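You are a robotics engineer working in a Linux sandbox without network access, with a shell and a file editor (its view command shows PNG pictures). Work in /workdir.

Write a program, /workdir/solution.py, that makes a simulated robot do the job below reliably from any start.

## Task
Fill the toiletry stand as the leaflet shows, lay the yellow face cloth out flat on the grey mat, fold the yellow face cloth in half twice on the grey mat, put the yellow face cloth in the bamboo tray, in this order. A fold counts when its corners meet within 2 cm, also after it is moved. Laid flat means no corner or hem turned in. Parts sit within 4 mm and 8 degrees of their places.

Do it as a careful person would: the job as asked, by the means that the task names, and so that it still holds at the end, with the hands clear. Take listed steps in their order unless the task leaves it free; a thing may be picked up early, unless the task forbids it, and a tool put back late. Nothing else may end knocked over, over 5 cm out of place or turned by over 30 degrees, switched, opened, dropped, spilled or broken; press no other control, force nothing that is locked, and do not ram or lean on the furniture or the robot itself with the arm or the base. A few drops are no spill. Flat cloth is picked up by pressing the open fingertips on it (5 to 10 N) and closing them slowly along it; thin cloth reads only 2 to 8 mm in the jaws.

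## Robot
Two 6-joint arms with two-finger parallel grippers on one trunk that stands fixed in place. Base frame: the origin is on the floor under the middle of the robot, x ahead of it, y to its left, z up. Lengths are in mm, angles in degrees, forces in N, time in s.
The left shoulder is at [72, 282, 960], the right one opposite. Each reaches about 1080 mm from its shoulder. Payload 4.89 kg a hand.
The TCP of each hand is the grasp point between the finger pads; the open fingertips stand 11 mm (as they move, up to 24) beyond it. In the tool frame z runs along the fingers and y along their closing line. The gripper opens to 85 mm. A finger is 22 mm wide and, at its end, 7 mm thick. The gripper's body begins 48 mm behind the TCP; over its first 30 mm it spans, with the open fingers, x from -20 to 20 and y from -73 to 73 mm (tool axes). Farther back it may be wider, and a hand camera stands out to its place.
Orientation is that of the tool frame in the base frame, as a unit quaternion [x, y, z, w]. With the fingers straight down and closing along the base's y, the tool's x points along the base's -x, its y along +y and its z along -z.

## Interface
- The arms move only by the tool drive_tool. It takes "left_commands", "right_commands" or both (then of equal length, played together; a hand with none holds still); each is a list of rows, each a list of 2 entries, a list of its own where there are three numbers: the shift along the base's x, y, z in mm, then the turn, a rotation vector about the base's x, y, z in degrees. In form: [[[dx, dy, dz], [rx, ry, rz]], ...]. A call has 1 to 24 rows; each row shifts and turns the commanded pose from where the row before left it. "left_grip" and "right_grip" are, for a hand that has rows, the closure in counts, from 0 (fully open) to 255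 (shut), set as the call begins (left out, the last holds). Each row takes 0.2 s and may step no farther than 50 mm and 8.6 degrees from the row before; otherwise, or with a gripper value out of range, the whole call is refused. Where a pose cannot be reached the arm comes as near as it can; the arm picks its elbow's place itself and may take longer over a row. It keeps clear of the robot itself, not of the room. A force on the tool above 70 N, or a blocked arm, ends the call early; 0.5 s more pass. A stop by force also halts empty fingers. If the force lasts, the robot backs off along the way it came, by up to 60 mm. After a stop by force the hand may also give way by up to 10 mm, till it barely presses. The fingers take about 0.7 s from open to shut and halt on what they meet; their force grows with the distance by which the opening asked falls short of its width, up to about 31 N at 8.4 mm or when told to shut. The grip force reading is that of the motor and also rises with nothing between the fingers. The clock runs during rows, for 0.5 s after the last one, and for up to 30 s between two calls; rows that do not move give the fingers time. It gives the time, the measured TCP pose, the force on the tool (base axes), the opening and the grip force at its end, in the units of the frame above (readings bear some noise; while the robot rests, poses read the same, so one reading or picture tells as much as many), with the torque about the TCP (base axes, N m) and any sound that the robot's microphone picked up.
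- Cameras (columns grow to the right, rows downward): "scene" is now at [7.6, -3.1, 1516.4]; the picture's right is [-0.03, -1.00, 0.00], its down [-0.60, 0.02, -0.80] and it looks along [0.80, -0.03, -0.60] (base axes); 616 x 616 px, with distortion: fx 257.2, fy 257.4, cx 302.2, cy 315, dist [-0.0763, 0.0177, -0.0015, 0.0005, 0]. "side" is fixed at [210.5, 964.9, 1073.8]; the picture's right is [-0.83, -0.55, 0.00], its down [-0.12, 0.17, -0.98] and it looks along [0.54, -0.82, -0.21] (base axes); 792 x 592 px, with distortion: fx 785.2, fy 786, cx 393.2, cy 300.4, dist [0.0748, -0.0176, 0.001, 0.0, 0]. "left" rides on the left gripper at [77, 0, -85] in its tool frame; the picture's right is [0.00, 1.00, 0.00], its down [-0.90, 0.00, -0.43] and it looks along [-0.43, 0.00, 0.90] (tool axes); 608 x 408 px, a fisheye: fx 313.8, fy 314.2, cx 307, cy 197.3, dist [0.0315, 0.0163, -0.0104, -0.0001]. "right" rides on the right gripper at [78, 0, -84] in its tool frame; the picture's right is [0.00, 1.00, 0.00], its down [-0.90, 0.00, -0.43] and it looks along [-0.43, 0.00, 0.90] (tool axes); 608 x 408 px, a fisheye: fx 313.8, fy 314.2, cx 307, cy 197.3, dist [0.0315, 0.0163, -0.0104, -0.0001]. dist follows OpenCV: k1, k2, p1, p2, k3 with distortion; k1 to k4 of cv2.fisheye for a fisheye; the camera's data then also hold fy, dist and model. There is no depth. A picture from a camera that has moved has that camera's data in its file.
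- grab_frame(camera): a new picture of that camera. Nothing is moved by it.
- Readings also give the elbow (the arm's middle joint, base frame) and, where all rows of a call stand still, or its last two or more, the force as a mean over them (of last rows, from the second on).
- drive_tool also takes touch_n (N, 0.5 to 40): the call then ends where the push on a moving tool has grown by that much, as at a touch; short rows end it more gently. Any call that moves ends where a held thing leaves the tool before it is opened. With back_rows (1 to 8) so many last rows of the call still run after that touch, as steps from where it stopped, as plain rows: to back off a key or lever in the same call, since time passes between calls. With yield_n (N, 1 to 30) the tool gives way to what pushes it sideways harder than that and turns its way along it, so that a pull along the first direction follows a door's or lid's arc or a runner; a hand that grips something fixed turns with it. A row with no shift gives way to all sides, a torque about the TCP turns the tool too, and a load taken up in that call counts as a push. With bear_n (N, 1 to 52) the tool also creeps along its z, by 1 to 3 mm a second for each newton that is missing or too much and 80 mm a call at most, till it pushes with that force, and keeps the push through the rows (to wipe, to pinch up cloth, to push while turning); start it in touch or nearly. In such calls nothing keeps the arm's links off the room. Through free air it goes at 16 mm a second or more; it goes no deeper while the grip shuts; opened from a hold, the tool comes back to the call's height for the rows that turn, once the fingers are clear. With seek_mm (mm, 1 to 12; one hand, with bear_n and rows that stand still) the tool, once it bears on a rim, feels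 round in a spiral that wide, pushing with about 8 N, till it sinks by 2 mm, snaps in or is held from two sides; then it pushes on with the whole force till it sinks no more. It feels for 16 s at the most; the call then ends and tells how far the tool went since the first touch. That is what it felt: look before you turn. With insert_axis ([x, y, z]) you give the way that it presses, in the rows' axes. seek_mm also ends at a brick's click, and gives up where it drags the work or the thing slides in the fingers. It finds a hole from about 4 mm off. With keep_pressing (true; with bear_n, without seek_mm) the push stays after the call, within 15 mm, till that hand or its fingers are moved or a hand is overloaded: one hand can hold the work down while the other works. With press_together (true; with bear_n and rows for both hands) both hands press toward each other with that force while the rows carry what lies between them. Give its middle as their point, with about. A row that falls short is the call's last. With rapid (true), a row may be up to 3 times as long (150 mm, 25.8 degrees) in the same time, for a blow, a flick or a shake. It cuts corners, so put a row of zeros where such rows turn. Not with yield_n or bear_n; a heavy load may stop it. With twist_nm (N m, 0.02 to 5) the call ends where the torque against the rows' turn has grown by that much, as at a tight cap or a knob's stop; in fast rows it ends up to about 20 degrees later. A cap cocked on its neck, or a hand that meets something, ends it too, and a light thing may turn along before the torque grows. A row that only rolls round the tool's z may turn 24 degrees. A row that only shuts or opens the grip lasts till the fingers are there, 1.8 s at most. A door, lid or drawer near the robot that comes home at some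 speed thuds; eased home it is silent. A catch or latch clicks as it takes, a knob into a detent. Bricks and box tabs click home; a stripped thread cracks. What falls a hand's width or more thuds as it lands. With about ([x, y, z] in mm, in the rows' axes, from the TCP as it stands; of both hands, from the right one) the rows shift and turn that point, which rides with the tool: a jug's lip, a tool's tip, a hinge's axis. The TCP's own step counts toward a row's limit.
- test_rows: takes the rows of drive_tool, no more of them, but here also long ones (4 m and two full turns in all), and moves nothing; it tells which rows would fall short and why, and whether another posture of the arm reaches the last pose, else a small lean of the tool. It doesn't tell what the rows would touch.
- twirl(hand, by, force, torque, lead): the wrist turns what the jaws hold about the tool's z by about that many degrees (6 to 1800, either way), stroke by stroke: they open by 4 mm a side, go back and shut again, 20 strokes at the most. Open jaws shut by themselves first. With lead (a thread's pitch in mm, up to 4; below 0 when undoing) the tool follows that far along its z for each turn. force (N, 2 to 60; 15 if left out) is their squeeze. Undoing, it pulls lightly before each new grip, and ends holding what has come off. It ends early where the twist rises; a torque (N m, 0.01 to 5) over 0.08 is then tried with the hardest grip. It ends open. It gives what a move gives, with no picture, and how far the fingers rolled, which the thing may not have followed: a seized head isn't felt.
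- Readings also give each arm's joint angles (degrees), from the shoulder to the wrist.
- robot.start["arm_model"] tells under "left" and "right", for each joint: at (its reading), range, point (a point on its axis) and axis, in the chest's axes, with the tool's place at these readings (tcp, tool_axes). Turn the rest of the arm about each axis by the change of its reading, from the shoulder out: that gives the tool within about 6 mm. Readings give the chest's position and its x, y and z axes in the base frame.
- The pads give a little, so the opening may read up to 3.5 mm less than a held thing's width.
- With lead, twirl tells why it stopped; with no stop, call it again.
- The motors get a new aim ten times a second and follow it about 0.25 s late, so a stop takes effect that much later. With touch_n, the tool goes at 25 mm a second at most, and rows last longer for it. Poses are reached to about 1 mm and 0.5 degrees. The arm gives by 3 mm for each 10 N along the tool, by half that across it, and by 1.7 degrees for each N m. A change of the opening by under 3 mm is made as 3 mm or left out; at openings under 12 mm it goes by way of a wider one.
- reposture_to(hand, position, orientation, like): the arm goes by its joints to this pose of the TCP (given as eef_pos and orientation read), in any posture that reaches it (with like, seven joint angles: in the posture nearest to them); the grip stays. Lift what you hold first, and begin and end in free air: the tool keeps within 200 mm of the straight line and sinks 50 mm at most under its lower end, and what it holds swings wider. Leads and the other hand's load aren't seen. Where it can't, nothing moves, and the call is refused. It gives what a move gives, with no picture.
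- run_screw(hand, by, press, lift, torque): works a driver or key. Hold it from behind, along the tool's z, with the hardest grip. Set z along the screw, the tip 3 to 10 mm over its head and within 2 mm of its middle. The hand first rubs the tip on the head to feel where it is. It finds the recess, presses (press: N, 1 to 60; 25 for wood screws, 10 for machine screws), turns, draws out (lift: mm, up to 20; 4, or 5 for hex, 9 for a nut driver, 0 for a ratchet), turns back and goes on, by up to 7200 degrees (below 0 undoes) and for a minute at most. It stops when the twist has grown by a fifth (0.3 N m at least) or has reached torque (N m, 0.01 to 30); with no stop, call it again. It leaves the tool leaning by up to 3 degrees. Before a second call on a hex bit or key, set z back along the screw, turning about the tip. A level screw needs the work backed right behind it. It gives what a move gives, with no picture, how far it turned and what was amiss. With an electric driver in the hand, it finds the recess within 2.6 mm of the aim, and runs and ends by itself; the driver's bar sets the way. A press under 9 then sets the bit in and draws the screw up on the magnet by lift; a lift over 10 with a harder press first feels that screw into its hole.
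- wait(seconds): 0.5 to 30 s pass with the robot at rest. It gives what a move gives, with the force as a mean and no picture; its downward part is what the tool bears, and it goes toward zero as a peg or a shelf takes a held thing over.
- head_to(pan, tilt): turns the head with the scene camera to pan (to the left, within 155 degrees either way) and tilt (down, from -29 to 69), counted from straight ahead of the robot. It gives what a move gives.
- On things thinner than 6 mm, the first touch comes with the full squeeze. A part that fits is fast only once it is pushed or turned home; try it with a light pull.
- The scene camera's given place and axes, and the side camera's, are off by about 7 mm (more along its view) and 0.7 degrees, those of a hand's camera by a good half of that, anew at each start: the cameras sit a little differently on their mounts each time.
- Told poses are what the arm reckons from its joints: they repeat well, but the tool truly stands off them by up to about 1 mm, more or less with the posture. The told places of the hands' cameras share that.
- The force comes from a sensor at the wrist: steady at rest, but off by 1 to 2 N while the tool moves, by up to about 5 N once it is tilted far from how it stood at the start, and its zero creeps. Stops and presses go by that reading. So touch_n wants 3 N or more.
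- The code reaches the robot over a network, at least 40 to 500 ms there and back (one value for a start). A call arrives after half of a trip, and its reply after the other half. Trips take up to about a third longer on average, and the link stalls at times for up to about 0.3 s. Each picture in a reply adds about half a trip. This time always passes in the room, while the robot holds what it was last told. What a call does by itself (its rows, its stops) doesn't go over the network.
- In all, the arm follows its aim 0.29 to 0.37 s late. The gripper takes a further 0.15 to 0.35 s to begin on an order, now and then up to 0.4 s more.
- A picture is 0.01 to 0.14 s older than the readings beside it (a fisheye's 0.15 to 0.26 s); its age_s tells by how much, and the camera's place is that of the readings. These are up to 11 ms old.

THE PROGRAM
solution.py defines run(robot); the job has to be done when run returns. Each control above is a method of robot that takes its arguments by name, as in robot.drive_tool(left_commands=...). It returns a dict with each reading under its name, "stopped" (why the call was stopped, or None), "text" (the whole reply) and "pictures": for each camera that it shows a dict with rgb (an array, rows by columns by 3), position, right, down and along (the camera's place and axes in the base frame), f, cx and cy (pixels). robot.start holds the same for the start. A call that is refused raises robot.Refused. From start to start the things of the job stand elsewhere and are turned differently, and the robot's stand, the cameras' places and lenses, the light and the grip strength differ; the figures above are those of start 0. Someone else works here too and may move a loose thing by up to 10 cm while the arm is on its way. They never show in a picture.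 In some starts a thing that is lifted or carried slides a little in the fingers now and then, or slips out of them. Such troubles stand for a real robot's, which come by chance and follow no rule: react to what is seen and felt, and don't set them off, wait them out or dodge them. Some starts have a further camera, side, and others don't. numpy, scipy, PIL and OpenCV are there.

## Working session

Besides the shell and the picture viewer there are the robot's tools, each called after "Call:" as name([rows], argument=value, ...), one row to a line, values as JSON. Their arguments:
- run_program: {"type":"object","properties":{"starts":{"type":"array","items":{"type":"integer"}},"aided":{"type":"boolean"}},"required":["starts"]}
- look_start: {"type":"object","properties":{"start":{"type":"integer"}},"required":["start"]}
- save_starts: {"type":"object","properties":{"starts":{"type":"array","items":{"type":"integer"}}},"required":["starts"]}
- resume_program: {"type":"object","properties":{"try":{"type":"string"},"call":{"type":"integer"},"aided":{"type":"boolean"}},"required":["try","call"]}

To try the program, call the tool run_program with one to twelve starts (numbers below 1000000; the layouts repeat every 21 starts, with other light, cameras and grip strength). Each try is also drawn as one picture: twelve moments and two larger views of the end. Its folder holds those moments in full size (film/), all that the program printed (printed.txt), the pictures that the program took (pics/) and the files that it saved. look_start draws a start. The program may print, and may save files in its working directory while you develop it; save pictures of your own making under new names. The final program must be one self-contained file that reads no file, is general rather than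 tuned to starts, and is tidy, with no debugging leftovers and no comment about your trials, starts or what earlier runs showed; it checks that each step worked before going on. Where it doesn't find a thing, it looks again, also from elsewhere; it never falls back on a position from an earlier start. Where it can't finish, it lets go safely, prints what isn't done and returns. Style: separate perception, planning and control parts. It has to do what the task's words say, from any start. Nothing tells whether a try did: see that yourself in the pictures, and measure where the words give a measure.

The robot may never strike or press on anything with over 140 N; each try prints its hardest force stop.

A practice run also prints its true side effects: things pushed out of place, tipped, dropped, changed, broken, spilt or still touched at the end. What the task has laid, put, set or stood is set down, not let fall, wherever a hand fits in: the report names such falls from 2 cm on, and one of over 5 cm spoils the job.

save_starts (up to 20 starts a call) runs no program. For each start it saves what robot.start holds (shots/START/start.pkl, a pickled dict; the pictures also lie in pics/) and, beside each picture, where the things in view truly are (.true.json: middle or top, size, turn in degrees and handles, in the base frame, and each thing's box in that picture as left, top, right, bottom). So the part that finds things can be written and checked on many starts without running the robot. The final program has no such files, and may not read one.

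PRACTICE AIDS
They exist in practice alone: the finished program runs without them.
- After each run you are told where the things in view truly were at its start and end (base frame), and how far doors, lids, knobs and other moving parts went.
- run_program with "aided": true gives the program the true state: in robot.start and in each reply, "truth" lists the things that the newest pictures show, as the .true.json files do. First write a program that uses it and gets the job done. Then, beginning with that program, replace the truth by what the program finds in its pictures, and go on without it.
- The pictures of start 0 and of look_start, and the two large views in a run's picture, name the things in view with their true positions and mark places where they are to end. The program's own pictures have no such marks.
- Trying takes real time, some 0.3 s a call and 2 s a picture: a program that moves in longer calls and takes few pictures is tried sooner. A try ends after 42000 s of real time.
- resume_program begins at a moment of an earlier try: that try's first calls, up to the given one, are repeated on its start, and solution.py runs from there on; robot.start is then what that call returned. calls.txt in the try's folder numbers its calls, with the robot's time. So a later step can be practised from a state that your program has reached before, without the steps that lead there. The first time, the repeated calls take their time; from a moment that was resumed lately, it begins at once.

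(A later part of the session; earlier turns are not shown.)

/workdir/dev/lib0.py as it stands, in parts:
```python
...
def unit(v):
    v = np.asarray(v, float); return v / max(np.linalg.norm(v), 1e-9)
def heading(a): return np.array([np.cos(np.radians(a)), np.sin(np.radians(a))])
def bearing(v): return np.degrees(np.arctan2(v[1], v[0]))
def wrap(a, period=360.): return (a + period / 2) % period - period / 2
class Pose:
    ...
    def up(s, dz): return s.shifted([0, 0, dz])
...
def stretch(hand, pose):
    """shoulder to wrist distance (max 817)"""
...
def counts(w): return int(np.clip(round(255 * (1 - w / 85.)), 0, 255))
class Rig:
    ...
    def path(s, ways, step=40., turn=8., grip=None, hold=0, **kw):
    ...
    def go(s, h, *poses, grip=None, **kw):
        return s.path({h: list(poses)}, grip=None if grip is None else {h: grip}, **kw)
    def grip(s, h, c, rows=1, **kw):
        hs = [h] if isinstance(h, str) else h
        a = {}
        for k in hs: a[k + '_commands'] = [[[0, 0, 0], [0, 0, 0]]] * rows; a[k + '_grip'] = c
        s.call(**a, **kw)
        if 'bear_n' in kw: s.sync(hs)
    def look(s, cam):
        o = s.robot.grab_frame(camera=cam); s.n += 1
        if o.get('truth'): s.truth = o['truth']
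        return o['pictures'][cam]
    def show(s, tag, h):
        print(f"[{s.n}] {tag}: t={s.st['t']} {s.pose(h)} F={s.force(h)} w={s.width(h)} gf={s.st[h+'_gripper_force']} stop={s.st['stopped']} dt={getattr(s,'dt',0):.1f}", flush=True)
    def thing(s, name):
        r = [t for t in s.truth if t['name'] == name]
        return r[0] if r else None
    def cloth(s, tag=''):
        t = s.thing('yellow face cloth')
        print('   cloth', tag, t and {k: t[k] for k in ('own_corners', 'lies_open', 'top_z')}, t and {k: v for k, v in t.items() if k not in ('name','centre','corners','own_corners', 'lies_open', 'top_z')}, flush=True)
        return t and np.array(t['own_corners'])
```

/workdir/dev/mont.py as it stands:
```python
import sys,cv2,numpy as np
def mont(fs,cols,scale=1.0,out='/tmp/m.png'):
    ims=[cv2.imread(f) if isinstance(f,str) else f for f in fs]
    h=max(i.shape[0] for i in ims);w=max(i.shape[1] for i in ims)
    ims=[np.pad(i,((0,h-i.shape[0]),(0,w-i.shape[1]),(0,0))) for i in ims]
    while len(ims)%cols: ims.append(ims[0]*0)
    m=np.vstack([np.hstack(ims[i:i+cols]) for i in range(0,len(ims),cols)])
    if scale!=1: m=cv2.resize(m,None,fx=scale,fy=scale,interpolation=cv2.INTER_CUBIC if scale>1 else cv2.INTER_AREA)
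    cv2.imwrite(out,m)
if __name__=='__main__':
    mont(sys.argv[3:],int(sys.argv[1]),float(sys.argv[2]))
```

View /tmp/m.png

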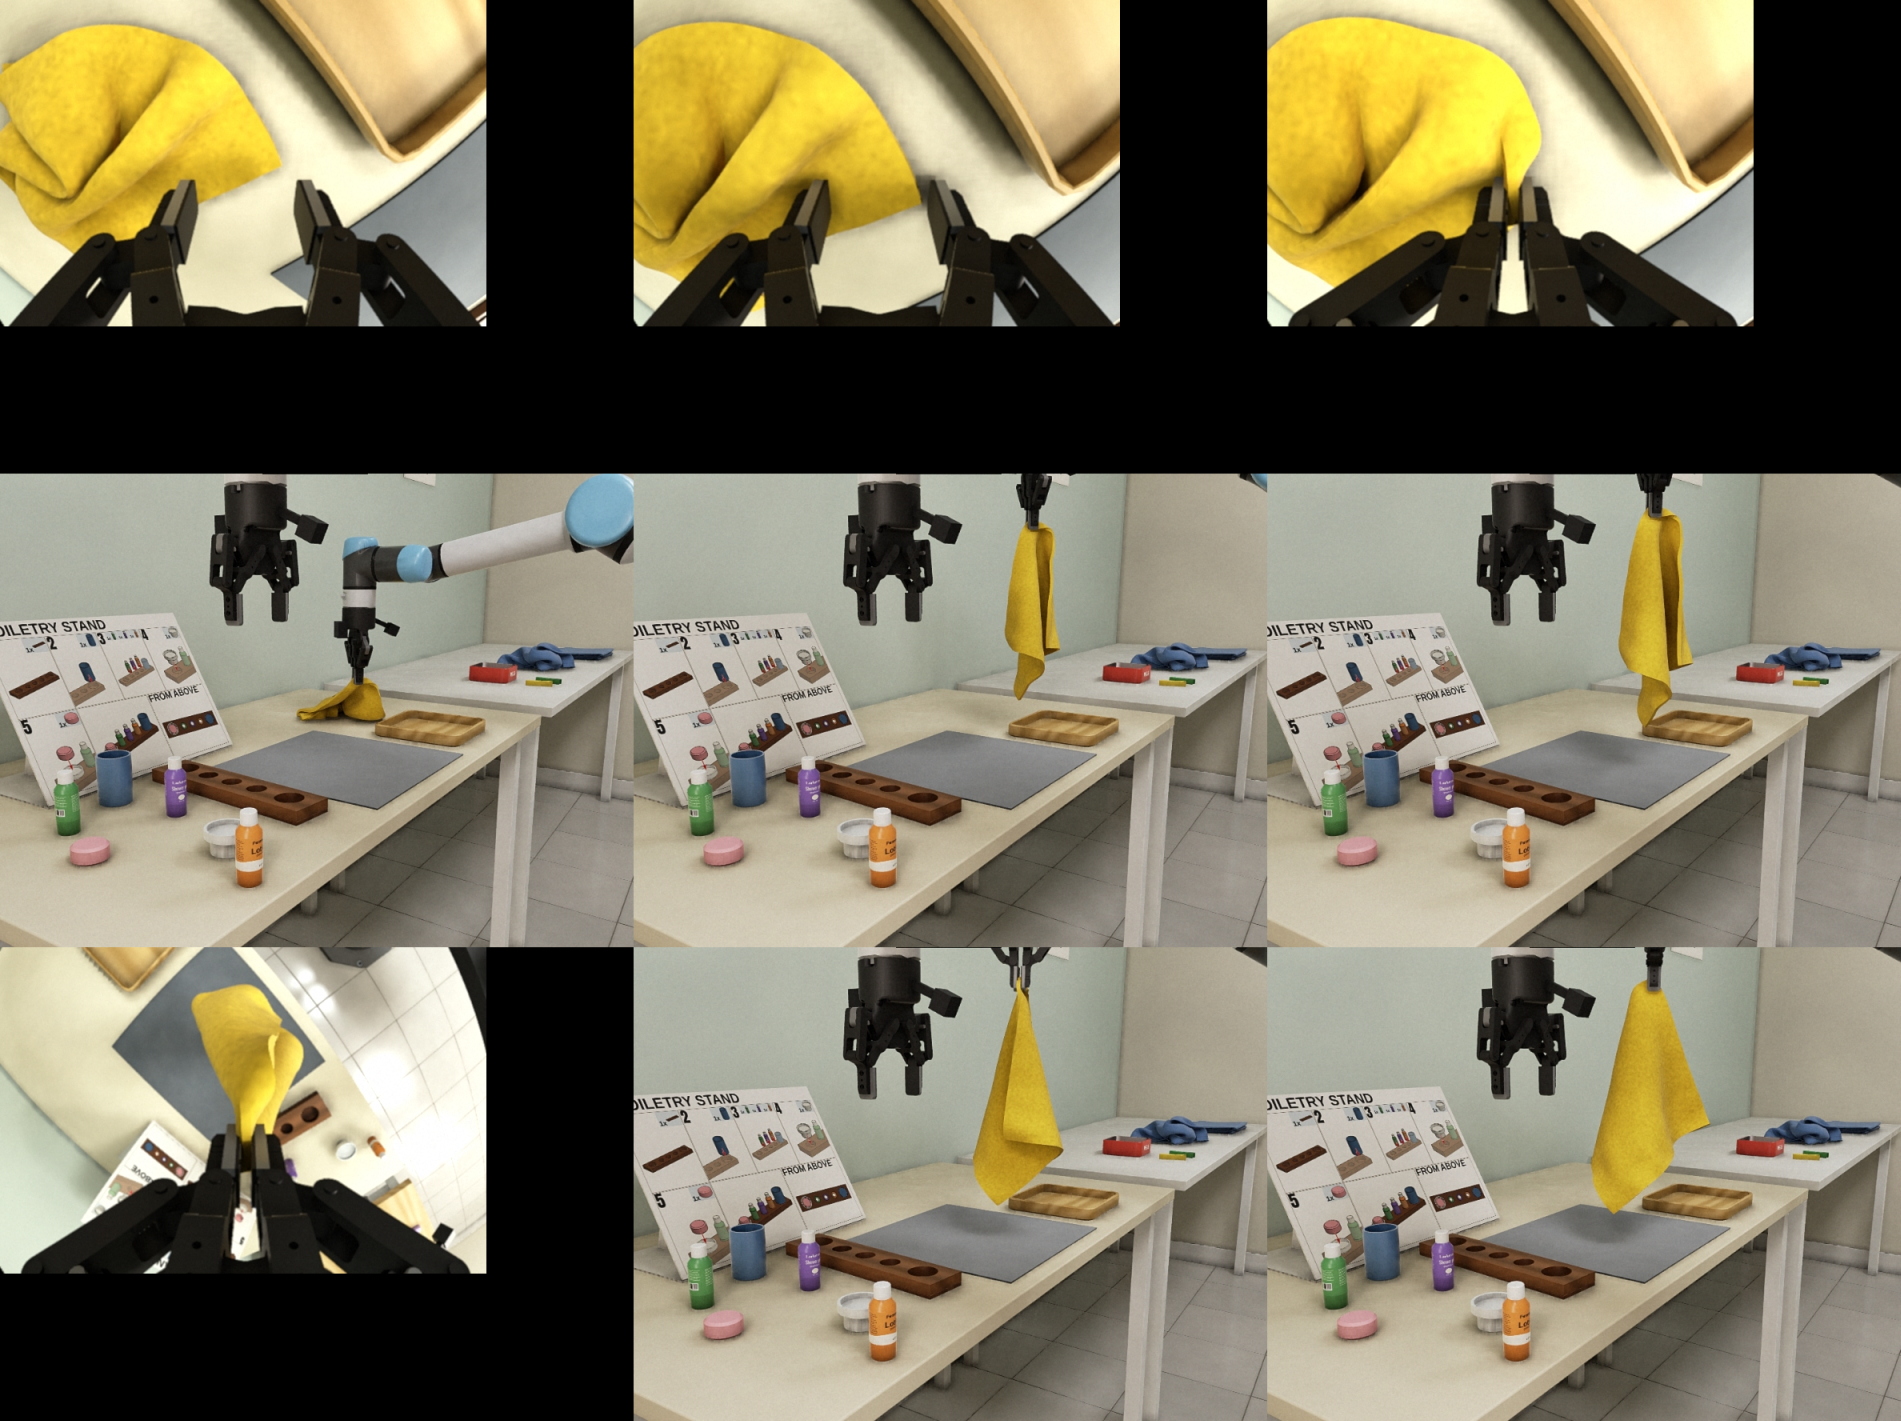

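```bash
cd /workdir; cat >> dev/lib0.py <<'E'
def which(robot):
    best = None
    for s in range(21):
        d = pickle.load(open(f'/workdir/shots/{s}/start.pkl', 'rb'))
        e = np.abs(np.array(d['left_eef_pos']) - robot.start['left_eef_pos']).sum() + np.abs(np.array(d['right_eef_pos']) - robot.start['right_eef_pos']).sum()
        if best is None or e < best[0]: best = (e, s)
    return best[1]
def leaned(h, P, lim=805):
    side = 1 if h == 'left' else -1
    d = unit(P.pos[:2] - [60, 420 * side])
    for a in range(0, 40, 2):
        Q = Pose(P.pos, P.yaw, P.lean + a * d)
        if stretch(h, Q) < lim: break
    return Q
E
cat > solution.py <<'E'
import sys; sys.path.insert(0,'/workdir/dev')
from lib0 import *
VAR={2:(0,0),6:(0,180),7:(90,0),8:(90,90),10:(45,0),11:(45,180),3:(0,90),0:(0,-45)}
def run(robot):
    t0=time.time(); print('wall',t0)
    r = Rig(robot); h='right'
    off,spin=VAR[which(robot)]
    C = r.cloth(); mat=np.array(r.thing('grey mat')['top'])
    c = C[3]; mid = np.array(r.thing('yellow face cloth')['centre'])
    d = unit((mid-c)[:2]); 
    yaw = wrap(bearing(d)-90-off,180)
    p = c[:2]+d*(22 if off==0 else 30)
    P = Pose([*p,775],yaw)
    r.path({h:[P.up(100),P],'left':[Pose([600,400,1100]),Pose([600,400,1100])]},grip={h:counts(46 if off==0 else 36)}); r.show('above',h)
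    r.go(h,P.up(-30),step=5,touch_n=4); r.show('touch',h)
    for w in (25,0):
        r.grip(h,counts(w),rows=3,bear_n=7); r.show('close',h)
    P=r.cmd[h]
    u=heading(-135)
    y2=P.yaw+wrap(bearing(u)-bearing(-d)+spin)
    if y2>150: y2-=360
    if y2<-170: y2+=360
    print('yaws',P.yaw,y2)
    top=mat[:2]+[70,70]
    r.go(h,Pose([870,-280,1000],P.yaw),Pose([820,-200,1180],P.yaw),Pose([*top,1170],y2),step=35); r.show('lift',h); r.look('side'); r.cloth()
    end=mat[:2]+[-140,-140]
    r.go(h,Pose([*(top+u*70),1010],y2),Pose([*(top+u*190),860],y2),Pose([*end,790],y2),step=25); r.show('laid',h); r.cloth()
    r.go('left',Pose([mat[0]+30,mat[1]+130,1080],0,(-10,-10))); r.look('left'); r.look('side'); r.cloth()
    print('wall',time.time()-t0)
E
```

```text
(no output)
```

Call:
run_program(starts=[2,6,7,8,10,11,3,0], aided=true)

```text
start 2: the program ran to its end; ended at 26 s after 10 calls; force stops 0; side effects: gs towel is still touched; picture: runs/006_start2/film.png
truly, at the start (base frame, mm): toiletry stand middle [785.0, 250.0, 751.0], turned -90.0 degrees; footed soap dish middle [639.0, 353.0, 756.0], turned -101.0 degrees; shampoo bottle middle [831.0, 325.0, 782.0], turned -151.0 degrees; shower gel bottle middle [943.0, 424.0, 782.0], turned 72.0 degrees; lotion bottle middle [854.0, 404.0, 782.0], turned -142.0 degrees; tooth mug middle [939.0, 341.0, 777.0], turned 2.0 degrees; round guest soap middle [683.0, 554.0, 750.0], turned 155.0 degrees; yellow face cloth middle [991.0, -328.0, 760.0], its own corners [[1052.0, -236.0, 743.0], [1046.0, -376.0, 743.0], [1014.0, -432.0, 743.0], [871.0, -253.0, 748.0]], 36% lying open; grey mat top [785.0, 0.0, 743.0], turned -90.0 degrees; bamboo tray top [709.0, -328.0, 746.0], turned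 -90.0 degrees; bamboo tray middle [709.0, -328.0, 753.0], turned -90.0 degrees
truly, at the end (base frame, mm): toiletry stand middle [785.0, 250.0, 751.0], turned -90.0 degrees; footed soap dish middle [639.0, 353.0, 756.0], turned -101.0 degrees; shampoo bottle middle [831.0, 325.0, 782.0], turned -151.0 degrees; shower gel bottle middle [943.0, 424.0, 782.0], turned 72.0 degrees; lotion bottle middle [854.0, 404.0, 782.0], turned -142.0 degrees; tooth mug middle [939.0, 341.0, 777.0], turned 2.0 degrees; round guest soap middle [683.0, 554.0, 750.0], turned 155.0 degrees; yellow face cloth middle [730.0, -324.0, 764.0], its own corners [[686.0, -189.0, 754.0], [830.0, -259.0, 753.0], [703.0, -249.0, 749.0], [608.0, -410.0, 772.0]], 48% lying open; grey mat top [785.0, 0.0, 743.0], turned -90.0 degrees; bamboo tray top [709.0, -328.0, 746.0], turned -90.0 degrees; bamboo tray middle [709.0, -328.0, 753.0], turned -90.0 degrees; leaflet middle [1147.0, 172.0, 873.0], turned -86.0 degrees
wall 1798831035.9505622
   cloth  {'own_corners': [[1052.0, -236.0, 743.0], [1046.0, -376.0, 743.0], [1014.0, -432.0, 743.0], [871.0, -253.0, 748.0]], 'lies_open': 0.36, 'top_z': 799.0} {}
[1] above: t=3.8 Pose([ 889.2 -265.5  775.1], 57.9, [0.  0.2]) F=[-0.4 -0.1  1.3] w=46.5 gf=0.0 stop=None dt=3.4
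[2] touch: t=5.5 Pose([ 889.3 -265.4  766.5], 57.9, [0.1 0.1]) F=[-1.2 -0.3  2.7] w=46.5 gf=0.0 stop=stopped in row 4 (right hand): the force on the tool changed by as much as was asked; the commanded pose now lies on the row's line, as far along as the tool got dt=4.4
[3] close: t=8.0 Pose([ 890.8 -265.8  767.9], 57.8, [ 0.4 -0. ]) F=[ 1.2 -1.8  7.3] w=24.4 gf=1.9 stop=None dt=10.5
[4] close: t=11.4 Pose([ 890.5 -265.6  768.1], 57.7, [ 0.3 -0.2]) F=[ 1.2 -1.6  7.5] w=4.3 gf=27.5 stop=None dt=17.2
yaws 57.742035802146034 134.7474190102295
[5] lift: t=15.3 Pose([ 817.4 -200.5 1175.9], 57.8, [0.1 0.2]) F=[-0.8 -0.8 -0.5] w=4.3 gf=28.1 stop=None dt=16.3
   cloth  {'own_corners': [[792.0, -79.0, 933.0], [847.0, -246.0, 780.0], [787.0, -141.0, 919.0], [818.0, -199.0, 1150.0]], 'lies_open': 0.19, 'top_z': 1168.0} {}
[7] laid: t=21.4 Pose([ 608.3 -410.7  797.1], 57.9, [0.3 0.3]) F=[0.6 2.6 7.4] w=4.3 gf=27.8 stop=None dt=24.0
   cloth  {'own_corners': [[686.0, -188.0, 755.0], [830.0, -259.0, 753.0], [703.0, -248.0, 749.0], [608.0, -409.0, 772.0]], 'lies_open': 0.48, 'top_z': 790.0} {}
   cloth  {'own_corners': [[686.0, -189.0, 754.0], [830.0, -259.0, 753.0], [703.0, -249.0, 749.0], [608.0, -410.0, 772.0]], 'lies_open': 0.48, 'top_z': 790.0} {}
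wall 106.56375789642334

start 6: the program ran to its end; ended at 27 s after 11 calls; force stops 0; side effects: gs towel is still touched; picture: runs/006_start6/film.png
truly, at the start (base frame, mm): toiletry stand middle [782.0, 245.0, 751.0], turned -91.0 degrees; footed soap dish middle [877.0, 377.0, 756.0], turned 0.0 degrees; shampoo bottle middle [887.0, 547.0, 782.0], turned 13.0 degrees; shower gel bottle middle [980.0, 262.0, 782.0], turned 54.0 degrees; lotion bottle middle [711.0, 334.0, 782.0], turned -162.0 degrees; tooth mug middle [802.0, 368.0, 777.0], turned -6.0 degrees; round guest soap middle [814.0, 521.0, 750.0], turned -1.0 degrees; yellow face cloth middle [984.0, -329.0, 760.0], its own corners [[1045.0, -236.0, 743.0], [1036.0, -377.0, 743.0], [1005.0, -432.0, 743.0], [865.0, -254.0, 748.0]], 36% lying open; grey mat top [785.0, 0.0, 743.0], turned -90.0 degrees; bamboo tray top [712.0, -332.0, 746.0], turned -93.0 degrees; bamboo tray middle [712.0, -332.0, 753.0], turned -93.0 degrees
truly, at the end (base frame, mm): toiletry stand middle [782.0, 245.0, 751.0], turned -91.0 degrees; footed soap dish middle [877.0, 377.0, 756.0], turned 0.0 degrees; shampoo bottle middle [887.0, 547.0, 782.0], turned 13.0 degrees; shower gel bottle middle [980.0, 262.0, 782.0], turned 54.0 degrees; lotion bottle middle [711.0, 334.0, 782.0], turned -162.0 degrees; tooth mug middle [802.0, 368.0, 777.0], turned -6.0 degrees; round guest soap middle [814.0, 521.0, 750.0], turned -1.0 degrees; yellow face cloth middle [708.0, -307.0, 766.0], its own corners [[746.0, -222.0, 781.0], [821.0, -221.0, 743.0], [744.0, -317.0, 749.0], [607.0, -401.0, 770.0]], 38% lying open; grey mat top [785.0, 0.0, 743.0], turned -90.0 degrees; bamboo tray top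 [712.0, -332.0, 746.0], turned -93.0 degrees; bamboo tray middle [712.0, -332.0, 753.0], turned -93.0 degrees; leaflet middle [1152.0, 56.0, 873.0], turned -91.0 degrees
wall 1798831036.6768606
   cloth  {'own_corners': [[1045.0, -236.0, 743.0], [1036.0, -377.0, 743.0], [1005.0, -432.0, 743.0], [865.0, -254.0, 748.0]], 'lies_open': 0.36, 'top_z': 798.0} {}
[1] above: t=3.3 Pose([ 883.9 -265.2  775.4], 57.6, [0.1 0.1]) F=[-0.1  0.5  0. ] w=46.3 gf=0.0 stop=None dt=3.1
[2] touch: t=4.9 Pose([ 884.  -265.2  765.1], 57.6, [0.3 0. ]) F=[0.1 0.2 2.7] w=46.3 gf=0.1 stop=stopped in row 4 (right hand): the force on the tool changed by as much as was asked; the commanded pose now lies on the row's line, as far along as the tool got dt=4.3
[3] close: t=7.1 Pose([ 885.1 -265.9  766.7], 57.6, [ 0.4 -0. ]) F=[ 1.1 -0.8  8. ] w=24.4 gf=1.4 stop=None dt=8.8
[4] close: t=13.3 Pose([ 884.8 -265.6  767.3], 57.6, [ 0.2 -0.1]) F=[1.6 0.5 6.1] w=7.1 gf=4.2 stop=None dt=30.4
yaws 57.64167188833903 -45.13706130006699
[6] lift: t=18.0 Pose([ 817.8 -190.8 1173.4], 53.9, [0.4 0.3]) F=[-0.4  0.3 -0.5] w=6.9 gf=3.1 stop=None dt=3.9
   cloth  {'own_corners': [[829.0, -130.0, 910.0], [800.0, -206.0, 786.0], [825.0, -245.0, 915.0], [816.0, -191.0, 1148.0]], 'lies_open': 0.15, 'top_z': 1163.0} {}
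[8] laid: t=23.4 Pose([ 609.  -400.4  795.3], 53.9, [0.6 0.3]) F=[0.9 2.8 8.3] w=6.4 gf=3.1 stop=None dt=22.2
   cloth  {'own_corners': [[747.0, -221.0, 781.0], [820.0, -220.0, 743.0], [745.0, -316.0, 749.0], [608.0, -400.0, 770.0]], 'lies_open': 0.37, 'top_z': 798.0} {}
   cloth  {'own_corners': [[746.0, -222.0, 781.0], [821.0, -221.0, 743.0], [744.0, -317.0, 749.0], [607.0, -401.0, 770.0]], 'lies_open': 0.38, 'top_z': 798.0} {}
wall 117.0235607624054

start 7: the program ran to its end; ended at 21 s after 10 calls; force stops 0; side effects: gs towel is still touched; picture: runs/006_start7/film.png
truly, at the start (base frame, mm): toiletry stand middle [804.0, 232.0, 751.0], turned -90.0 degrees; footed soap dish middle [676.0, 327.0, 756.0], turned -68.0 degrees; shampoo bottle middle [663.0, 450.0, 782.0], turned -62.0 degrees; shower gel bottle middle [953.0, 510.0, 782.0], turned 20.0 degrees; lotion bottle middle [804.0, 388.0, 782.0], turned 113.0 degrees; tooth mug middle [955.0, 427.0, 777.0], turned -175.0 degrees; round guest soap middle [981.0, 315.0, 750.0], turned 171.0 degrees; yellow face cloth middle [974.0, -349.0, 759.0], its own corners [[1036.0, -261.0, 743.0], [1017.0, -404.0, 743.0], [976.0, -454.0, 743.0], [857.0, -269.0, 748.0]], 35% lying open; grey mat top [785.0, 0.0, 743.0], turned -90.0 degrees; bamboo tray top [713.0, -356.0, 746.0], turned -87.0 degrees; bamboo tray middle [713.0, -356.0, 753.0], turned -87.0 degrees
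truly, at the end (base frame, mm): toiletry stand middle [804.0, 232.0, 751.0], turned -90.0 degrees; footed soap dish middle [676.0, 327.0, 756.0], turned -68.0 degrees; shampoo bottle middle [663.0, 450.0, 782.0], turned -62.0 degrees; shower gel bottle middle [953.0, 510.0, 782.0], turned 20.0 degrees; lotion bottle middle [804.0, 388.0, 782.0], turned 113.0 degrees; tooth mug middle [955.0, 427.0, 777.0], turned -175.0 degrees; round guest soap middle [981.0, 315.0, 750.0], turned 171.0 degrees; yellow face cloth middle [739.0, -329.0, 766.0], its own corners [[674.0, -214.0, 743.0], [834.0, -281.0, 747.0], [744.0, -246.0, 767.0], [586.0, -389.0, 764.0]], 46% lying open; grey mat top [785.0, 0.0, 743.0], turned -90.0 degrees; bamboo tray top [713.0, -356.0, 746.0], turned -87.0 degrees; bamboo tray middle [713.0, -356.0, 753.0], turned -87.0 degrees; leaflet middle [1145.0, 133.0, 873.0], turned -91.0 degrees
wall 1798831061.045836
   cloth  {'own_corners': [[1036.0, -261.0, 743.0], [1017.0, -404.0, 743.0], [976.0, -454.0, 743.0], [857.0, -269.0, 748.0]], 'lies_open': 0.35, 'top_z': 793.0} {}
[1] above: t=3.1 Pose([ 881.9 -285.8  774.3], -34.6, [0. 0.]) F=[0.1 0.4 0.6] w=36.0 gf=0.1 stop=None dt=3.0
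[2] touch: t=4.6 Pose([ 882.1 -285.9  767.3], -34.6, [0. 0.]) F=[ 0.1 -0.1  2. ] w=36.5 gf=0.0 stop=stopped in row 4 (right hand): the force on the tool changed by as much as was asked; the commanded pose now lies on the row's line, as far along as the tool got dt=3.8
[3] close: t=6.5 Pose([ 882.5 -285.9  767.4], -34.6, [ 0.  -0.3]) F=[-1.  -0.2  6.3] w=23.5 gf=1.7 stop=None dt=7.2
[4] close: t=9.0 Pose([ 883.6 -285.3  769. ], -34.6, [0.3 0.2]) F=[2.5 0.3 7.7] w=4.1 gf=23.8 stop=None dt=11.8
yaws -34.55084055172992 44.81194493898002
[5] lift: t=12.6 Pose([ 816.8 -200.8 1174.9], -34.4, [-0.  -0.1]) F=[ 0.4  0.1 -0.3] w=3.1 gf=23.9 stop=None dt=15.4
   cloth  {'own_corners': [[779.0, -183.0, 942.0], [851.0, -252.0, 809.0], [848.0, -213.0, 895.0], [801.0, -178.0, 1137.0]], 'lies_open': 0.17, 'top_z': 1162.0} {}
[7] laid: t=17.8 Pose([ 607.3 -411.1  796.5], -34.4, [0.1 0.1]) F=[-1.1  1.1  7. ] w=3.1 gf=23.6 stop=None dt=22.9
   cloth  {'own_corners': [[674.0, -214.0, 743.0], [834.0, -282.0, 747.0], [744.0, -246.0, 767.0], [589.0, -388.0, 763.0]], 'lies_open': 0.45, 'top_z': 790.0} {}
   cloth  {'own_corners': [[674.0, -214.0, 743.0], [834.0, -281.0, 747.0], [744.0, -246.0, 767.0], [586.0, -390.0, 764.0]], 'lies_open': 0.46, 'top_z': 790.0} {}
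wall 87.934326171875

start 8: the program ran to its end; ended at 22 s after 11 calls; force stops 0; side effects: none; picture: runs/006_start8/film.png
truly, at the start (base frame, mm): toiletry stand middle [794.0, 245.0, 751.0], turned -86.0 degrees; footed soap dish middle [729.0, 392.0, 756.0], turned -69.0 degrees; shampoo bottle middle [836.0, 382.0, 782.0], turned -71.0 degrees; shower gel bottle middle [783.0, 554.0, 782.0], turned 116.0 degrees; lotion bottle middle [964.0, 499.0, 782.0], turned -131.0 degrees; tooth mug middle [931.0, 383.0, 777.0], turned 141.0 degrees; round guest soap middle [721.0, 489.0, 750.0], turned 74.0 degrees; yellow face cloth middle [1015.0, -328.0, 759.0], its own corners [[1077.0, -239.0, 743.0], [1065.0, -377.0, 743.0], [1033.0, -432.0, 743.0], [897.0, -248.0, 748.0]], 36% lying open; grey mat top [785.0, 0.0, 743.0], turned -90.0 degrees; bamboo tray top [715.0, -334.0, 746.0], turned -88.0 degrees; bamboo tray middle [715.0, -334.0, 753.0], turned -88.0 degrees
truly, at the end (base frame, mm): toiletry stand middle [794.0, 245.0, 751.0], turned -86.0 degrees; footed soap dish middle [729.0, 392.0, 756.0], turned -69.0 degrees; shampoo bottle middle [836.0, 382.0, 782.0], turned -71.0 degrees; shower gel bottle middle [783.0, 554.0, 782.0], turned 116.0 degrees; lotion bottle middle [964.0, 499.0, 782.0], turned -131.0 degrees; tooth mug middle [931.0, 383.0, 777.0], turned 141.0 degrees; round guest soap middle [721.0, 489.0, 750.0], turned 74.0 degrees; yellow face cloth middle [1013.0, -327.0, 759.0], its own corners [[1077.0, -239.0, 743.0], [1065.0, -377.0, 743.0], [1027.0, -435.0, 748.0], [893.0, -239.0, 746.0]], 37% lying open; grey mat top [785.0, 0.0, 743.0], turned -90.0 degrees; bamboo tray top [715.0, -334.0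, 746.0], turned -88.0 degrees; bamboo tray middle [715.0, -334.0, 753.0], turned -88.0 degrees; leaflet middle [1130.0, 162.0, 873.0], turned -86.0 degrees
wall 1798831035.2523727
   cloth  {'own_corners': [[1077.0, -239.0, 743.0], [1065.0, -377.0, 743.0], [1033.0, -432.0, 743.0], [897.0, -248.0, 748.0]], 'lies_open': 0.36, 'top_z': 797.0} {}
[1] above: t=3.2 Pose([ 921.  -264.7  775.1], -34.1, [-0.2 -0.2]) F=[0.1 0.  0. ] w=36.3 gf=0.0 stop=None dt=3.1
[2] touch: t=4.6 Pose([ 922.  -265.   767.2], -34.1, [-0.1 -0.2]) F=[-1.1  0.2  2.1] w=36.3 gf=0.1 stop=stopped in row 4 (right hand): the force on the tool changed by as much as was asked; the commanded pose now lies on the row's line, as far along as the tool got dt=3.5
[3] close: t=6.7 Pose([ 921.9 -265.4  767.4], -34.0, [0.1 0.2]) F=[-1.  -0.2  7.2] w=22.6 gf=1.7 stop=None dt=7.4
[4] close: t=8.8 Pose([ 922.  -265.3  767.7], -34.0, [0.1 0.1]) F=[-0.6 -0.3  7.2] w=0.0 gf=25.3 stop=None dt=10.2
yaws -33.96946506397717 135.16647501393516
[5] lift: t=10.0 Pose([ 902.9 -271.   848.1], -34.0, [-0.2  0.1]) F=[ 0.  -0.9 -0.8] w=0.0 gf=24.7 stop=stopped in row 3 (right hand): the held thing left the tool; the commanded pose is now the measured one dt=4.1
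   cloth  {'own_corners': [[1077.0, -239.0, 743.0], [1065.0, -377.0, 743.0], [1027.0, -435.0, 748.0], [893.0, -239.0, 746.0]], 'lies_open': 0.37, 'top_z': 798.0} {}
[8] laid: t=18.8 Pose([ 645.6 -138.5  790.3], 135.1, [ 0. -0.]) F=[ 0.  -0.5  0.5] w=0.0 gf=24.6 stop=None dt=4.2
   cloth  {'own_corners': [[1077.0, -239.0, 743.0], [1065.0, -377.0, 743.0], [1027.0, -435.0, 748.0], [893.0, -239.0, 746.0]], 'lies_open': 0.37, 'top_z': 798.0} {}
   cloth  {'own_corners': [[1077.0, -239.0, 743.0], [1065.0, -377.0, 743.0], [1027.0, -435.0, 748.0], [893.0, -239.0, 746.0]], 'lies_open': 0.37, 'top_z': 798.0} {}
wall 45.54556202888489

start 10: the program ran to its end; ended at 25 s after 10 calls; force stops 0; side effects: gs towel is still touched; picture: runs/006_start10/film.png
truly, at the start (base frame, mm): toiletry stand middle [834.0, 301.0, 751.0], turned -88.0 degrees; footed soap dish middle [617.0, 399.0, 756.0], turned 17.0 degrees; shampoo bottle middle [825.0, 409.0, 782.0], turned 129.0 degrees; shower gel bottle middle [736.0, 623.0, 782.0], turned 5.0 degrees; lotion bottle middle [884.0, 529.0, 782.0], turned -26.0 degrees; tooth mug middle [942.0, 435.0, 777.0], turned -64.0 degrees; round guest soap middle [640.0, 488.0, 750.0], turned -126.0 degrees; yellow face cloth middle [1009.0, -288.0, 760.0], its own corners [[1074.0, -199.0, 743.0], [1060.0, -339.0, 743.0], [1027.0, -392.0, 743.0], [892.0, -208.0, 748.0]], 35% lying open; grey mat top [785.0, 50.0, 743.0], turned -90.0 degrees; bamboo tray top [715.0, -251.0, 746.0], turned -94.0 degrees; bamboo tray middle [715.0, -251.0, 753.0], turned -94.0 degrees
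truly, at the end (base frame, mm): toiletry stand middle [834.0, 301.0, 751.0], turned -88.0 degrees; footed soap dish middle [617.0, 399.0, 756.0], turned 17.0 degrees; shampoo bottle middle [825.0, 409.0, 782.0], turned 129.0 degrees; shower gel bottle middle [736.0, 623.0, 782.0], turned 5.0 degrees; lotion bottle middle [884.0, 529.0, 782.0], turned -26.0 degrees; tooth mug middle [942.0, 435.0, 777.0], turned -64.0 degrees; round guest soap middle [640.0, 488.0, 750.0], turned -126.0 degrees; yellow face cloth middle [719.0, -318.0, 767.0], its own corners [[714.0, -218.0, 753.0], [838.0, -278.0, 746.0], [686.0, -298.0, 749.0], [590.0, -405.0, 761.0]], 35% lying open; grey mat top [785.0, 50.0, 743.0], turned -90.0 degrees; bamboo tray top [715.0, -251.0, 746.0], turned -94.0 degrees; bamboo tray middle [715.0, -251.0, 753.0], turned -94.0 degrees; leaflet middle [1152.0, 170.0, 873.0], turned -80.0 degrees
wall 1798831035.3053215
   cloth  {'own_corners': [[1074.0, -199.0, 743.0], [1060.0, -339.0, 743.0], [1027.0, -392.0, 743.0], [892.0, -208.0, 748.0]], 'lies_open': 0.35, 'top_z': 802.0} {}
[1] above: t=3.4 Pose([ 917.1 -225.1  775.3], 10.8, [-0.1 -0. ]) F=[-0.1  0.4  0. ] w=36.5 gf=0.0 stop=None dt=3.2
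[2] touch: t=4.9 Pose([ 917.3 -225.1  766.2], 10.8, [ 0.  -0.1]) F=[ 0.2 -0.2  2.4] w=36.5 gf=0.4 stop=stopped in row 4 (right hand): the force on the tool changed by as much as was asked; the commanded pose now lies on the row's line, as far along as the tool got dt=5.4
[3] close: t=7.1 Pose([ 918.1 -225.4  766.3], 10.7, [ 0.3 -0.3]) F=[-1.5 -1.5  7.6] w=24.8 gf=1.3 stop=None dt=8.3
[4] close: t=13.3 Pose([ 917.7 -225.3  766.8], 10.7, [ 0.5 -0.3]) F=[ 0.3 -0.9  7.1] w=7.2 gf=5.7 stop=None dt=23.3
yaws 10.668880074063452 90.03166556477339
[5] lift: t=16.7 Pose([ 820.5 -201.8 1170. ], 10.7, [-0.2  0.1]) F=[ 0.   0.2 -0.4] w=6.7 gf=4.4 stop=None dt=14.5
   cloth  {'own_corners': [[791.0, -148.0, 930.0], [864.0, -228.0, 791.0], [762.0, -204.0, 897.0], [799.0, -196.0, 1140.0]], 'lies_open': 0.16, 'top_z': 1159.0} {}
[7] laid: t=21.9 Pose([ 610.4 -412.4  789.6], 10.7, [-0.3  0.3]) F=[0.1 0.9 0.5] w=6.7 gf=4.7 stop=None dt=22.1
   cloth  {'own_corners': [[714.0, -218.0, 754.0], [838.0, -278.0, 746.0], [687.0, -298.0, 749.0], [590.0, -405.0, 761.0]], 'lies_open': 0.35, 'top_z': 800.0} {}
   cloth  {'own_corners': [[714.0, -218.0, 753.0], [838.0, -278.0, 746.0], [686.0, -298.0, 749.0], [590.0, -405.0, 761.0]], 'lies_open': 0.35, 'top_z': 800.0} {}
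wall 93.58491373062134

start 11: the program ran to its end; ended at 25 s after 11 calls; force stops 0; side effects: gs towel is still touched; picture: runs/006_start11/film.png
truly, at the start (base frame, mm): toiletry stand middle [841.0, 236.0, 751.0], turned -91.0 degrees; footed soap dish middle [823.0, 554.0, 756.0], turned -127.0 degrees; shampoo bottle middle [978.0, 445.0, 782.0], turned 73.0 degrees; shower gel bottle middle [631.0, 358.0, 782.0], turned -128.0 degrees; lotion bottle middle [802.0, 311.0, 782.0], turned 77.0 degrees; tooth mug middle [793.0, 409.0, 777.0], turned -134.0 degrees; round guest soap middle [946.0, 362.0, 750.0], turned -151.0 degrees; yellow face cloth middle [983.0, -288.0, 760.0], its own corners [[1027.0, -190.0, 743.0], [1036.0, -332.0, 743.0], [1013.0, -389.0, 743.0], [862.0, -219.0, 747.0]], 34% lying open; grey mat top [785.0, 0.0, 743.0], turned -90.0 degrees; bamboo tray top [711.0, -346.0, 746.0], turned -99.0 degrees; bamboo tray middle [711.0, -346.0, 753.0], turned -99.0 degrees
truly, at the end (base frame, mm): toiletry stand middle [841.0, 236.0, 751.0], turned -91.0 degrees; footed soap dish middle [823.0, 554.0, 756.0], turned -127.0 degrees; shampoo bottle middle [978.0, 445.0, 782.0], turned 73.0 degrees; shower gel bottle middle [631.0, 358.0, 782.0], turned -128.0 degrees; lotion bottle middle [802.0, 311.0, 782.0], turned 77.0 degrees; tooth mug middle [793.0, 409.0, 777.0], turned -134.0 degrees; round guest soap middle [946.0, 362.0, 750.0], turned -151.0 degrees; yellow face cloth middle [726.0, -317.0, 767.0], its own corners [[738.0, -210.0, 779.0], [859.0, -267.0, 753.0], [722.0, -326.0, 749.0], [589.0, -391.0, 769.0]], 36% lying open; grey mat top [785.0, 0.0, 743.0], turned -90.0 degrees; bamboo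 tray top [711.0, -346.0, 746.0], turned -99.0 degrees; bamboo tray middle [711.0, -346.0, 753.0], turned -99.0 degrees; leaflet middle [1138.0, 36.0, 873.0], turned -83.0 degrees
wall 1798831060.4517436
   cloth  {'own_corners': [[1027.0, -190.0, 743.0], [1036.0, -332.0, 743.0], [1013.0, -389.0, 743.0], [862.0, -219.0, 747.0]], 'lies_open': 0.34, 'top_z': 795.0} {}
[1] above: t=3.1 Pose([ 888.  -234.5  775.5], 15.2, [ 0.1 -0.2]) F=[0.1 0.4 0.4] w=36.3 gf=0.1 stop=None dt=3.3
[2] touch: t=4.8 Pose([ 888.6 -234.8  766.5], 15.2, [ 0.2 -0.3]) F=[ 0.2 -0.1  2.3] w=36.3 gf=0.5 stop=stopped in row 4 (right hand): the force on the tool changed by as much as was asked; the commanded pose now lies on the row's line, as far along as the tool got dt=5.5
[3] close: t=7.2 Pose([ 888.9 -234.7  767. ], 15.2, [0.1 0. ]) F=[ 1.6 -0.2  6.1] w=22.1 gf=0.9 stop=None dt=10.9
[4] close: t=10.2 Pose([ 888.9 -234.6  767.5], 15.1, [-0.1 -0.4]) F=[ 1.6 -0.3  6.2] w=4.3 gf=40.9 stop=None dt=16.1
yaws 15.06050669597613 -90.24563227811376
[6] lift: t=15.2 Pose([ 818.5 -189.2 1173.8], 11.1, [0.7 0.3]) F=[-0.1 -0.4 -0.5] w=4.3 gf=40.8 stop=None dt=5.0
   cloth  {'own_corners': [[792.0, -152.0, 935.0], [869.0, -224.0, 804.0], [792.0, -260.0, 917.0], [799.0, -182.0, 1144.0]], 'lies_open': 0.15, 'top_z': 1162.0} {}
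[8] laid: t=21.1 Pose([ 609.5 -399.4  795.6], 11.1, [0.9 0.4]) F=[2.8 1.9 6.6] w=4.3 gf=40.7 stop=None dt=26.5
   cloth  {'own_corners': [[739.0, -209.0, 778.0], [858.0, -265.0, 753.0], [723.0, -325.0, 749.0], [590.0, -390.0, 769.0]], 'lies_open': 0.36, 'top_z': 806.0} {}
   cloth  {'own_corners': [[738.0, -210.0, 779.0], [859.0, -267.0, 753.0], [722.0, -326.0, 749.0], [589.0, -391.0, 769.0]], 'lies_open': 0.36, 'top_z': 806.0} {}
wall 118.56812357902527

start 3: the program ran to its end; ended at 25 s after 11 calls; force stops 0; side effects: gs towel is still touched; picture: runs/006_start3/film.png
truly, at the start (base frame, mm): toiletry stand middle [830.0, 259.0, 751.0], turned -92.0 degrees; footed soap dish middle [657.0, 424.0, 756.0], turned 131.0 degrees; shampoo bottle middle [660.0, 340.0, 782.0], turned -54.0 degrees; shower gel bottle middle [830.0, 439.0, 782.0], turned 71.0 degrees; lotion bottle middle [957.0, 442.0, 782.0], turned 173.0 degrees; tooth mug middle [756.0, 391.0, 777.0], turned -58.0 degrees; round guest soap middle [765.0, 519.0, 750.0], turned -3.0 degrees; yellow face cloth middle [962.0, -360.0, 758.0], its own corners [[1036.0, -285.0, 743.0], [993.0, -421.0, 745.0], [951.0, -462.0, 743.0], [859.0, -260.0, 748.0]], 36% lying open; grey mat top [785.0, 0.0, 743.0], turned -90.0 degrees; bamboo tray top [733.0, -317.0, 746.0], turned -84.0 degrees; bamboo tray middle [733.0, -317.0, 753.0], turned -84.0 degrees
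truly, at the end (base frame, mm): toiletry stand middle [830.0, 259.0, 751.0], turned -92.0 degrees; footed soap dish middle [657.0, 424.0, 756.0], turned 131.0 degrees; shampoo bottle middle [660.0, 340.0, 782.0], turned -54.0 degrees; shower gel bottle middle [830.0, 439.0, 782.0], turned 71.0 degrees; lotion bottle middle [957.0, 442.0, 782.0], turned 173.0 degrees; tooth mug middle [756.0, 391.0, 777.0], turned -58.0 degrees; round guest soap middle [765.0, 519.0, 750.0], turned -3.0 degrees; yellow face cloth middle [713.0, -307.0, 768.0], its own corners [[642.0, -193.0, 748.0], [860.0, -291.0, 754.0], [669.0, -236.0, 765.0], [608.0, -398.0, 767.0]], 44% lying open; grey mat top [785.0, 0.0, 743.0], turned -90.0 degrees; bamboo tray top [733.0, -317.0, 746.0], turned -84.0 degrees; bamboo tray middle [733.0, -317.0, 753.0], turned -84.0 degrees; leaflet middle [1161.0, 56.0, 873.0], turned -96.0 degrees
wall 1798831036.2536254
   cloth  {'own_corners': [[1036.0, -285.0, 743.0], [993.0, -421.0, 745.0], [951.0, -462.0, 743.0], [859.0, -260.0, 748.0]], 'lies_open': 0.36, 'top_z': 790.0} {}
[1] above: t=2.7 Pose([ 874.9 -275.6  774.9], 45.8, [-0.1 -0.2]) F=[ 0.6  0.  -0.9] w=46.5 gf=0.0 stop=None dt=2.3
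[2] touch: t=4.5 Pose([ 875.  -275.5  765.3], 45.8, [ 0.1 -0.3]) F=[-0.9  0.2  1.6] w=46.5 gf=0.0 stop=stopped in row 4 (right hand): the force on the tool changed by as much as was asked; the commanded pose now lies on the row's line, as far along as the tool got dt=3.8
[3] close: t=6.7 Pose([ 876.  -275.7  766.9], 45.8, [ 0.3 -0.2]) F=[ 1.7 -1.9  6.4] w=24.8 gf=1.2 stop=None dt=6.9
[4] close: t=9.8 Pose([ 875.7 -275.6  767.3], 45.8, [ 0.5 -0.2]) F=[0.7 0.  6.8] w=4.0 gf=30.9 stop=None dt=14.7
yaws 45.79518205257975 -135.05149197128176
[6] lift: t=15.1 Pose([ 817.3 -189.1 1173. ], 38.1, [0.3 0.3]) F=[ 0.  -0.5 -0.9] w=4.0 gf=30.8 stop=None dt=5.2
   cloth  {'own_corners': [[774.0, -111.0, 922.0], [840.0, -241.0, 777.0], [782.0, -130.0, 918.0], [817.0, -188.0, 1148.0]], 'lies_open': 0.18, 'top_z': 1164.0} {}
[8] laid: t=20.9 Pose([ 607.6 -398.9  791.7], 38.1, [0.2 0.4]) F=[ 1.   0.5 -0.1] w=4.0 gf=31.1 stop=None dt=28.1
   cloth  {'own_corners': [[643.0, -193.0, 748.0], [859.0, -291.0, 752.0], [669.0, -236.0, 765.0], [608.0, -398.0, 767.0]], 'lies_open': 0.44, 'top_z': 791.0} {}
   cloth  {'own_corners': [[642.0, -193.0, 748.0], [860.0, -291.0, 754.0], [669.0, -236.0, 765.0], [608.0, -398.0, 767.0]], 'lies_open': 0.44, 'top_z': 791.0} {}
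wall 102.01297760009766

start 0: the program ran to its end; ended at 23 s after 10 calls; force stops 0; side effects: gs towel is still touched; picture: runs/006_start0/film.png
truly, at the start (base frame, mm): toiletry stand middle [830.0, 246.0, 751.0], turned -95.0 degrees; footed soap dish middle [700.0, 412.0, 756.0], turned -83.0 degrees; shampoo bottle middle [920.0, 478.0, 782.0], turned 65.0 degrees; shower gel bottle middle [847.0, 354.0, 782.0], turned -103.0 degrees; lotion bottle middle [626.0, 459.0, 782.0], turned -79.0 degrees; tooth mug middle [962.0, 366.0, 777.0], turned 63.0 degrees; round guest soap middle [826.0, 516.0, 750.0], turned 36.0 degrees; yellow face cloth middle [991.0, -355.0, 758.0], its own corners [[1059.0, -271.0, 743.0], [1026.0, -414.0, 743.0], [986.0, -458.0, 743.0], [886.0, -264.0, 748.0]], 35% lying open; grey mat top [785.0, 0.0, 743.0], turned -90.0 degrees; bamboo tray top [736.0, -317.0, 746.0], turned -89.0 degrees; bamboo tray middle [736.0, -317.0, 753.0], turned -89.0 degrees
truly, at the end (base frame, mm): toiletry stand middle [830.0, 246.0, 751.0], turned -95.0 degrees; footed soap dish middle [700.0, 412.0, 756.0], turned -83.0 degrees; shampoo bottle middle [920.0, 478.0, 782.0], turned 65.0 degrees; shower gel bottle middle [847.0, 354.0, 782.0], turned -103.0 degrees; lotion bottle middle [626.0, 459.0, 782.0], turned -79.0 degrees; tooth mug middle [962.0, 366.0, 777.0], turned 63.0 degrees; round guest soap middle [826.0, 516.0, 750.0], turned 36.0 degrees; yellow face cloth middle [700.0, -318.0, 766.0], its own corners [[738.0, -214.0, 779.0], [842.0, -228.0, 773.0], [649.0, -296.0, 754.0], [607.0, -409.0, 769.0]], 44% lying open; grey mat top [785.0, 0.0, 743.0], turned -90.0 degrees; bamboo tray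 top [736.0, -317.0, 746.0], turned -89.0 degrees; bamboo tray middle [736.0, -317.0, 753.0], turned -89.0 degrees; leaflet middle [1117.0, 232.0, 873.0], turned -89.0 degrees
wall 1798831035.2699196
   cloth  {'own_corners': [[1059.0, -271.0, 743.0], [1026.0, -414.0, 743.0], [986.0, -458.0, 743.0], [886.0, -264.0, 748.0]], 'lies_open': 0.35, 'top_z': 791.0} {}
[1] above: t=3.7 Pose([ 903.1 -278.5  775.4], 48.9, [ 0.2 -0.1]) F=[-0.2  0.1 -0.1] w=46.4 gf=0.0 stop=None dt=3.1
[2] touch: t=5.4 Pose([ 903.3 -278.9  764.7], 48.9, [ 0.2 -0.3]) F=[-1.1  0.1  2. ] w=46.4 gf=0.5 stop=stopped in row 5 (right hand): the force on the tool changed by as much as was asked; the commanded pose now lies on the row's line, as far along as the tool got dt=4.7
[3] close: t=7.9 Pose([ 904.5 -279.   766.3], 48.9, [ 0.4 -0.3]) F=[ 0.8 -0.4  7.2] w=23.2 gf=1.4 stop=None dt=11.1
[4] close: t=10.8 Pose([ 904.  -278.8  766.6], 48.8, [ 0.3 -0.4]) F=[ 0.7 -2.2  7. ] w=4.8 gf=30.5 stop=None dt=16.0
yaws 48.77413343503068 89.68851665505579
[5] lift: t=14.5 Pose([ 817.2 -200.3 1175.3], 48.9, [0.  0.3]) F=[ 0.1 -0.4 -0.6] w=4.3 gf=31.1 stop=None dt=16.0
   cloth  {'own_corners': [[860.0, -182.0, 914.0], [825.0, -224.0, 790.0], [759.0, -208.0, 913.0], [817.0, -199.0, 1150.0]], 'lies_open': 0.17, 'top_z': 1164.0} {}
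[7] laid: t=20.1 Pose([ 607.6 -410.4  794.7], 48.9, [0.2 0.7]) F=[0.3 0.2 0.1] w=4.3 gf=30.3 stop=None dt=26.5
   cloth  {'own_corners': [[739.0, -214.0, 779.0], [842.0, -228.0, 773.0], [649.0, -296.0, 754.0], [607.0, -410.0, 770.0]], 'lies_open': 0.44, 'top_z': 792.0} {}
   cloth  {'own_corners': [[738.0, -214.0, 779.0], [842.0, -228.0, 773.0], [649.0, -296.0, 754.0], [607.0, -409.0, 769.0]], 'lies_open': 0.44, 'top_z': 791.0} {}
wall 100.24120473861694
```

```bash
cd /workdir; python3 - <<'E'
import sys,glob,cv2,numpy as np
sys.path.insert(0,'dev')
from mont import mont
fs=[]
for s in (2,6,7,10,11,3,0):
    f=sorted(glob.glob(f'runs/006_start{s}/pics/*_side.png'))[1]
    fs.append(f)
mont(fs,4,0.55)
E
```

```text
(no output)
```

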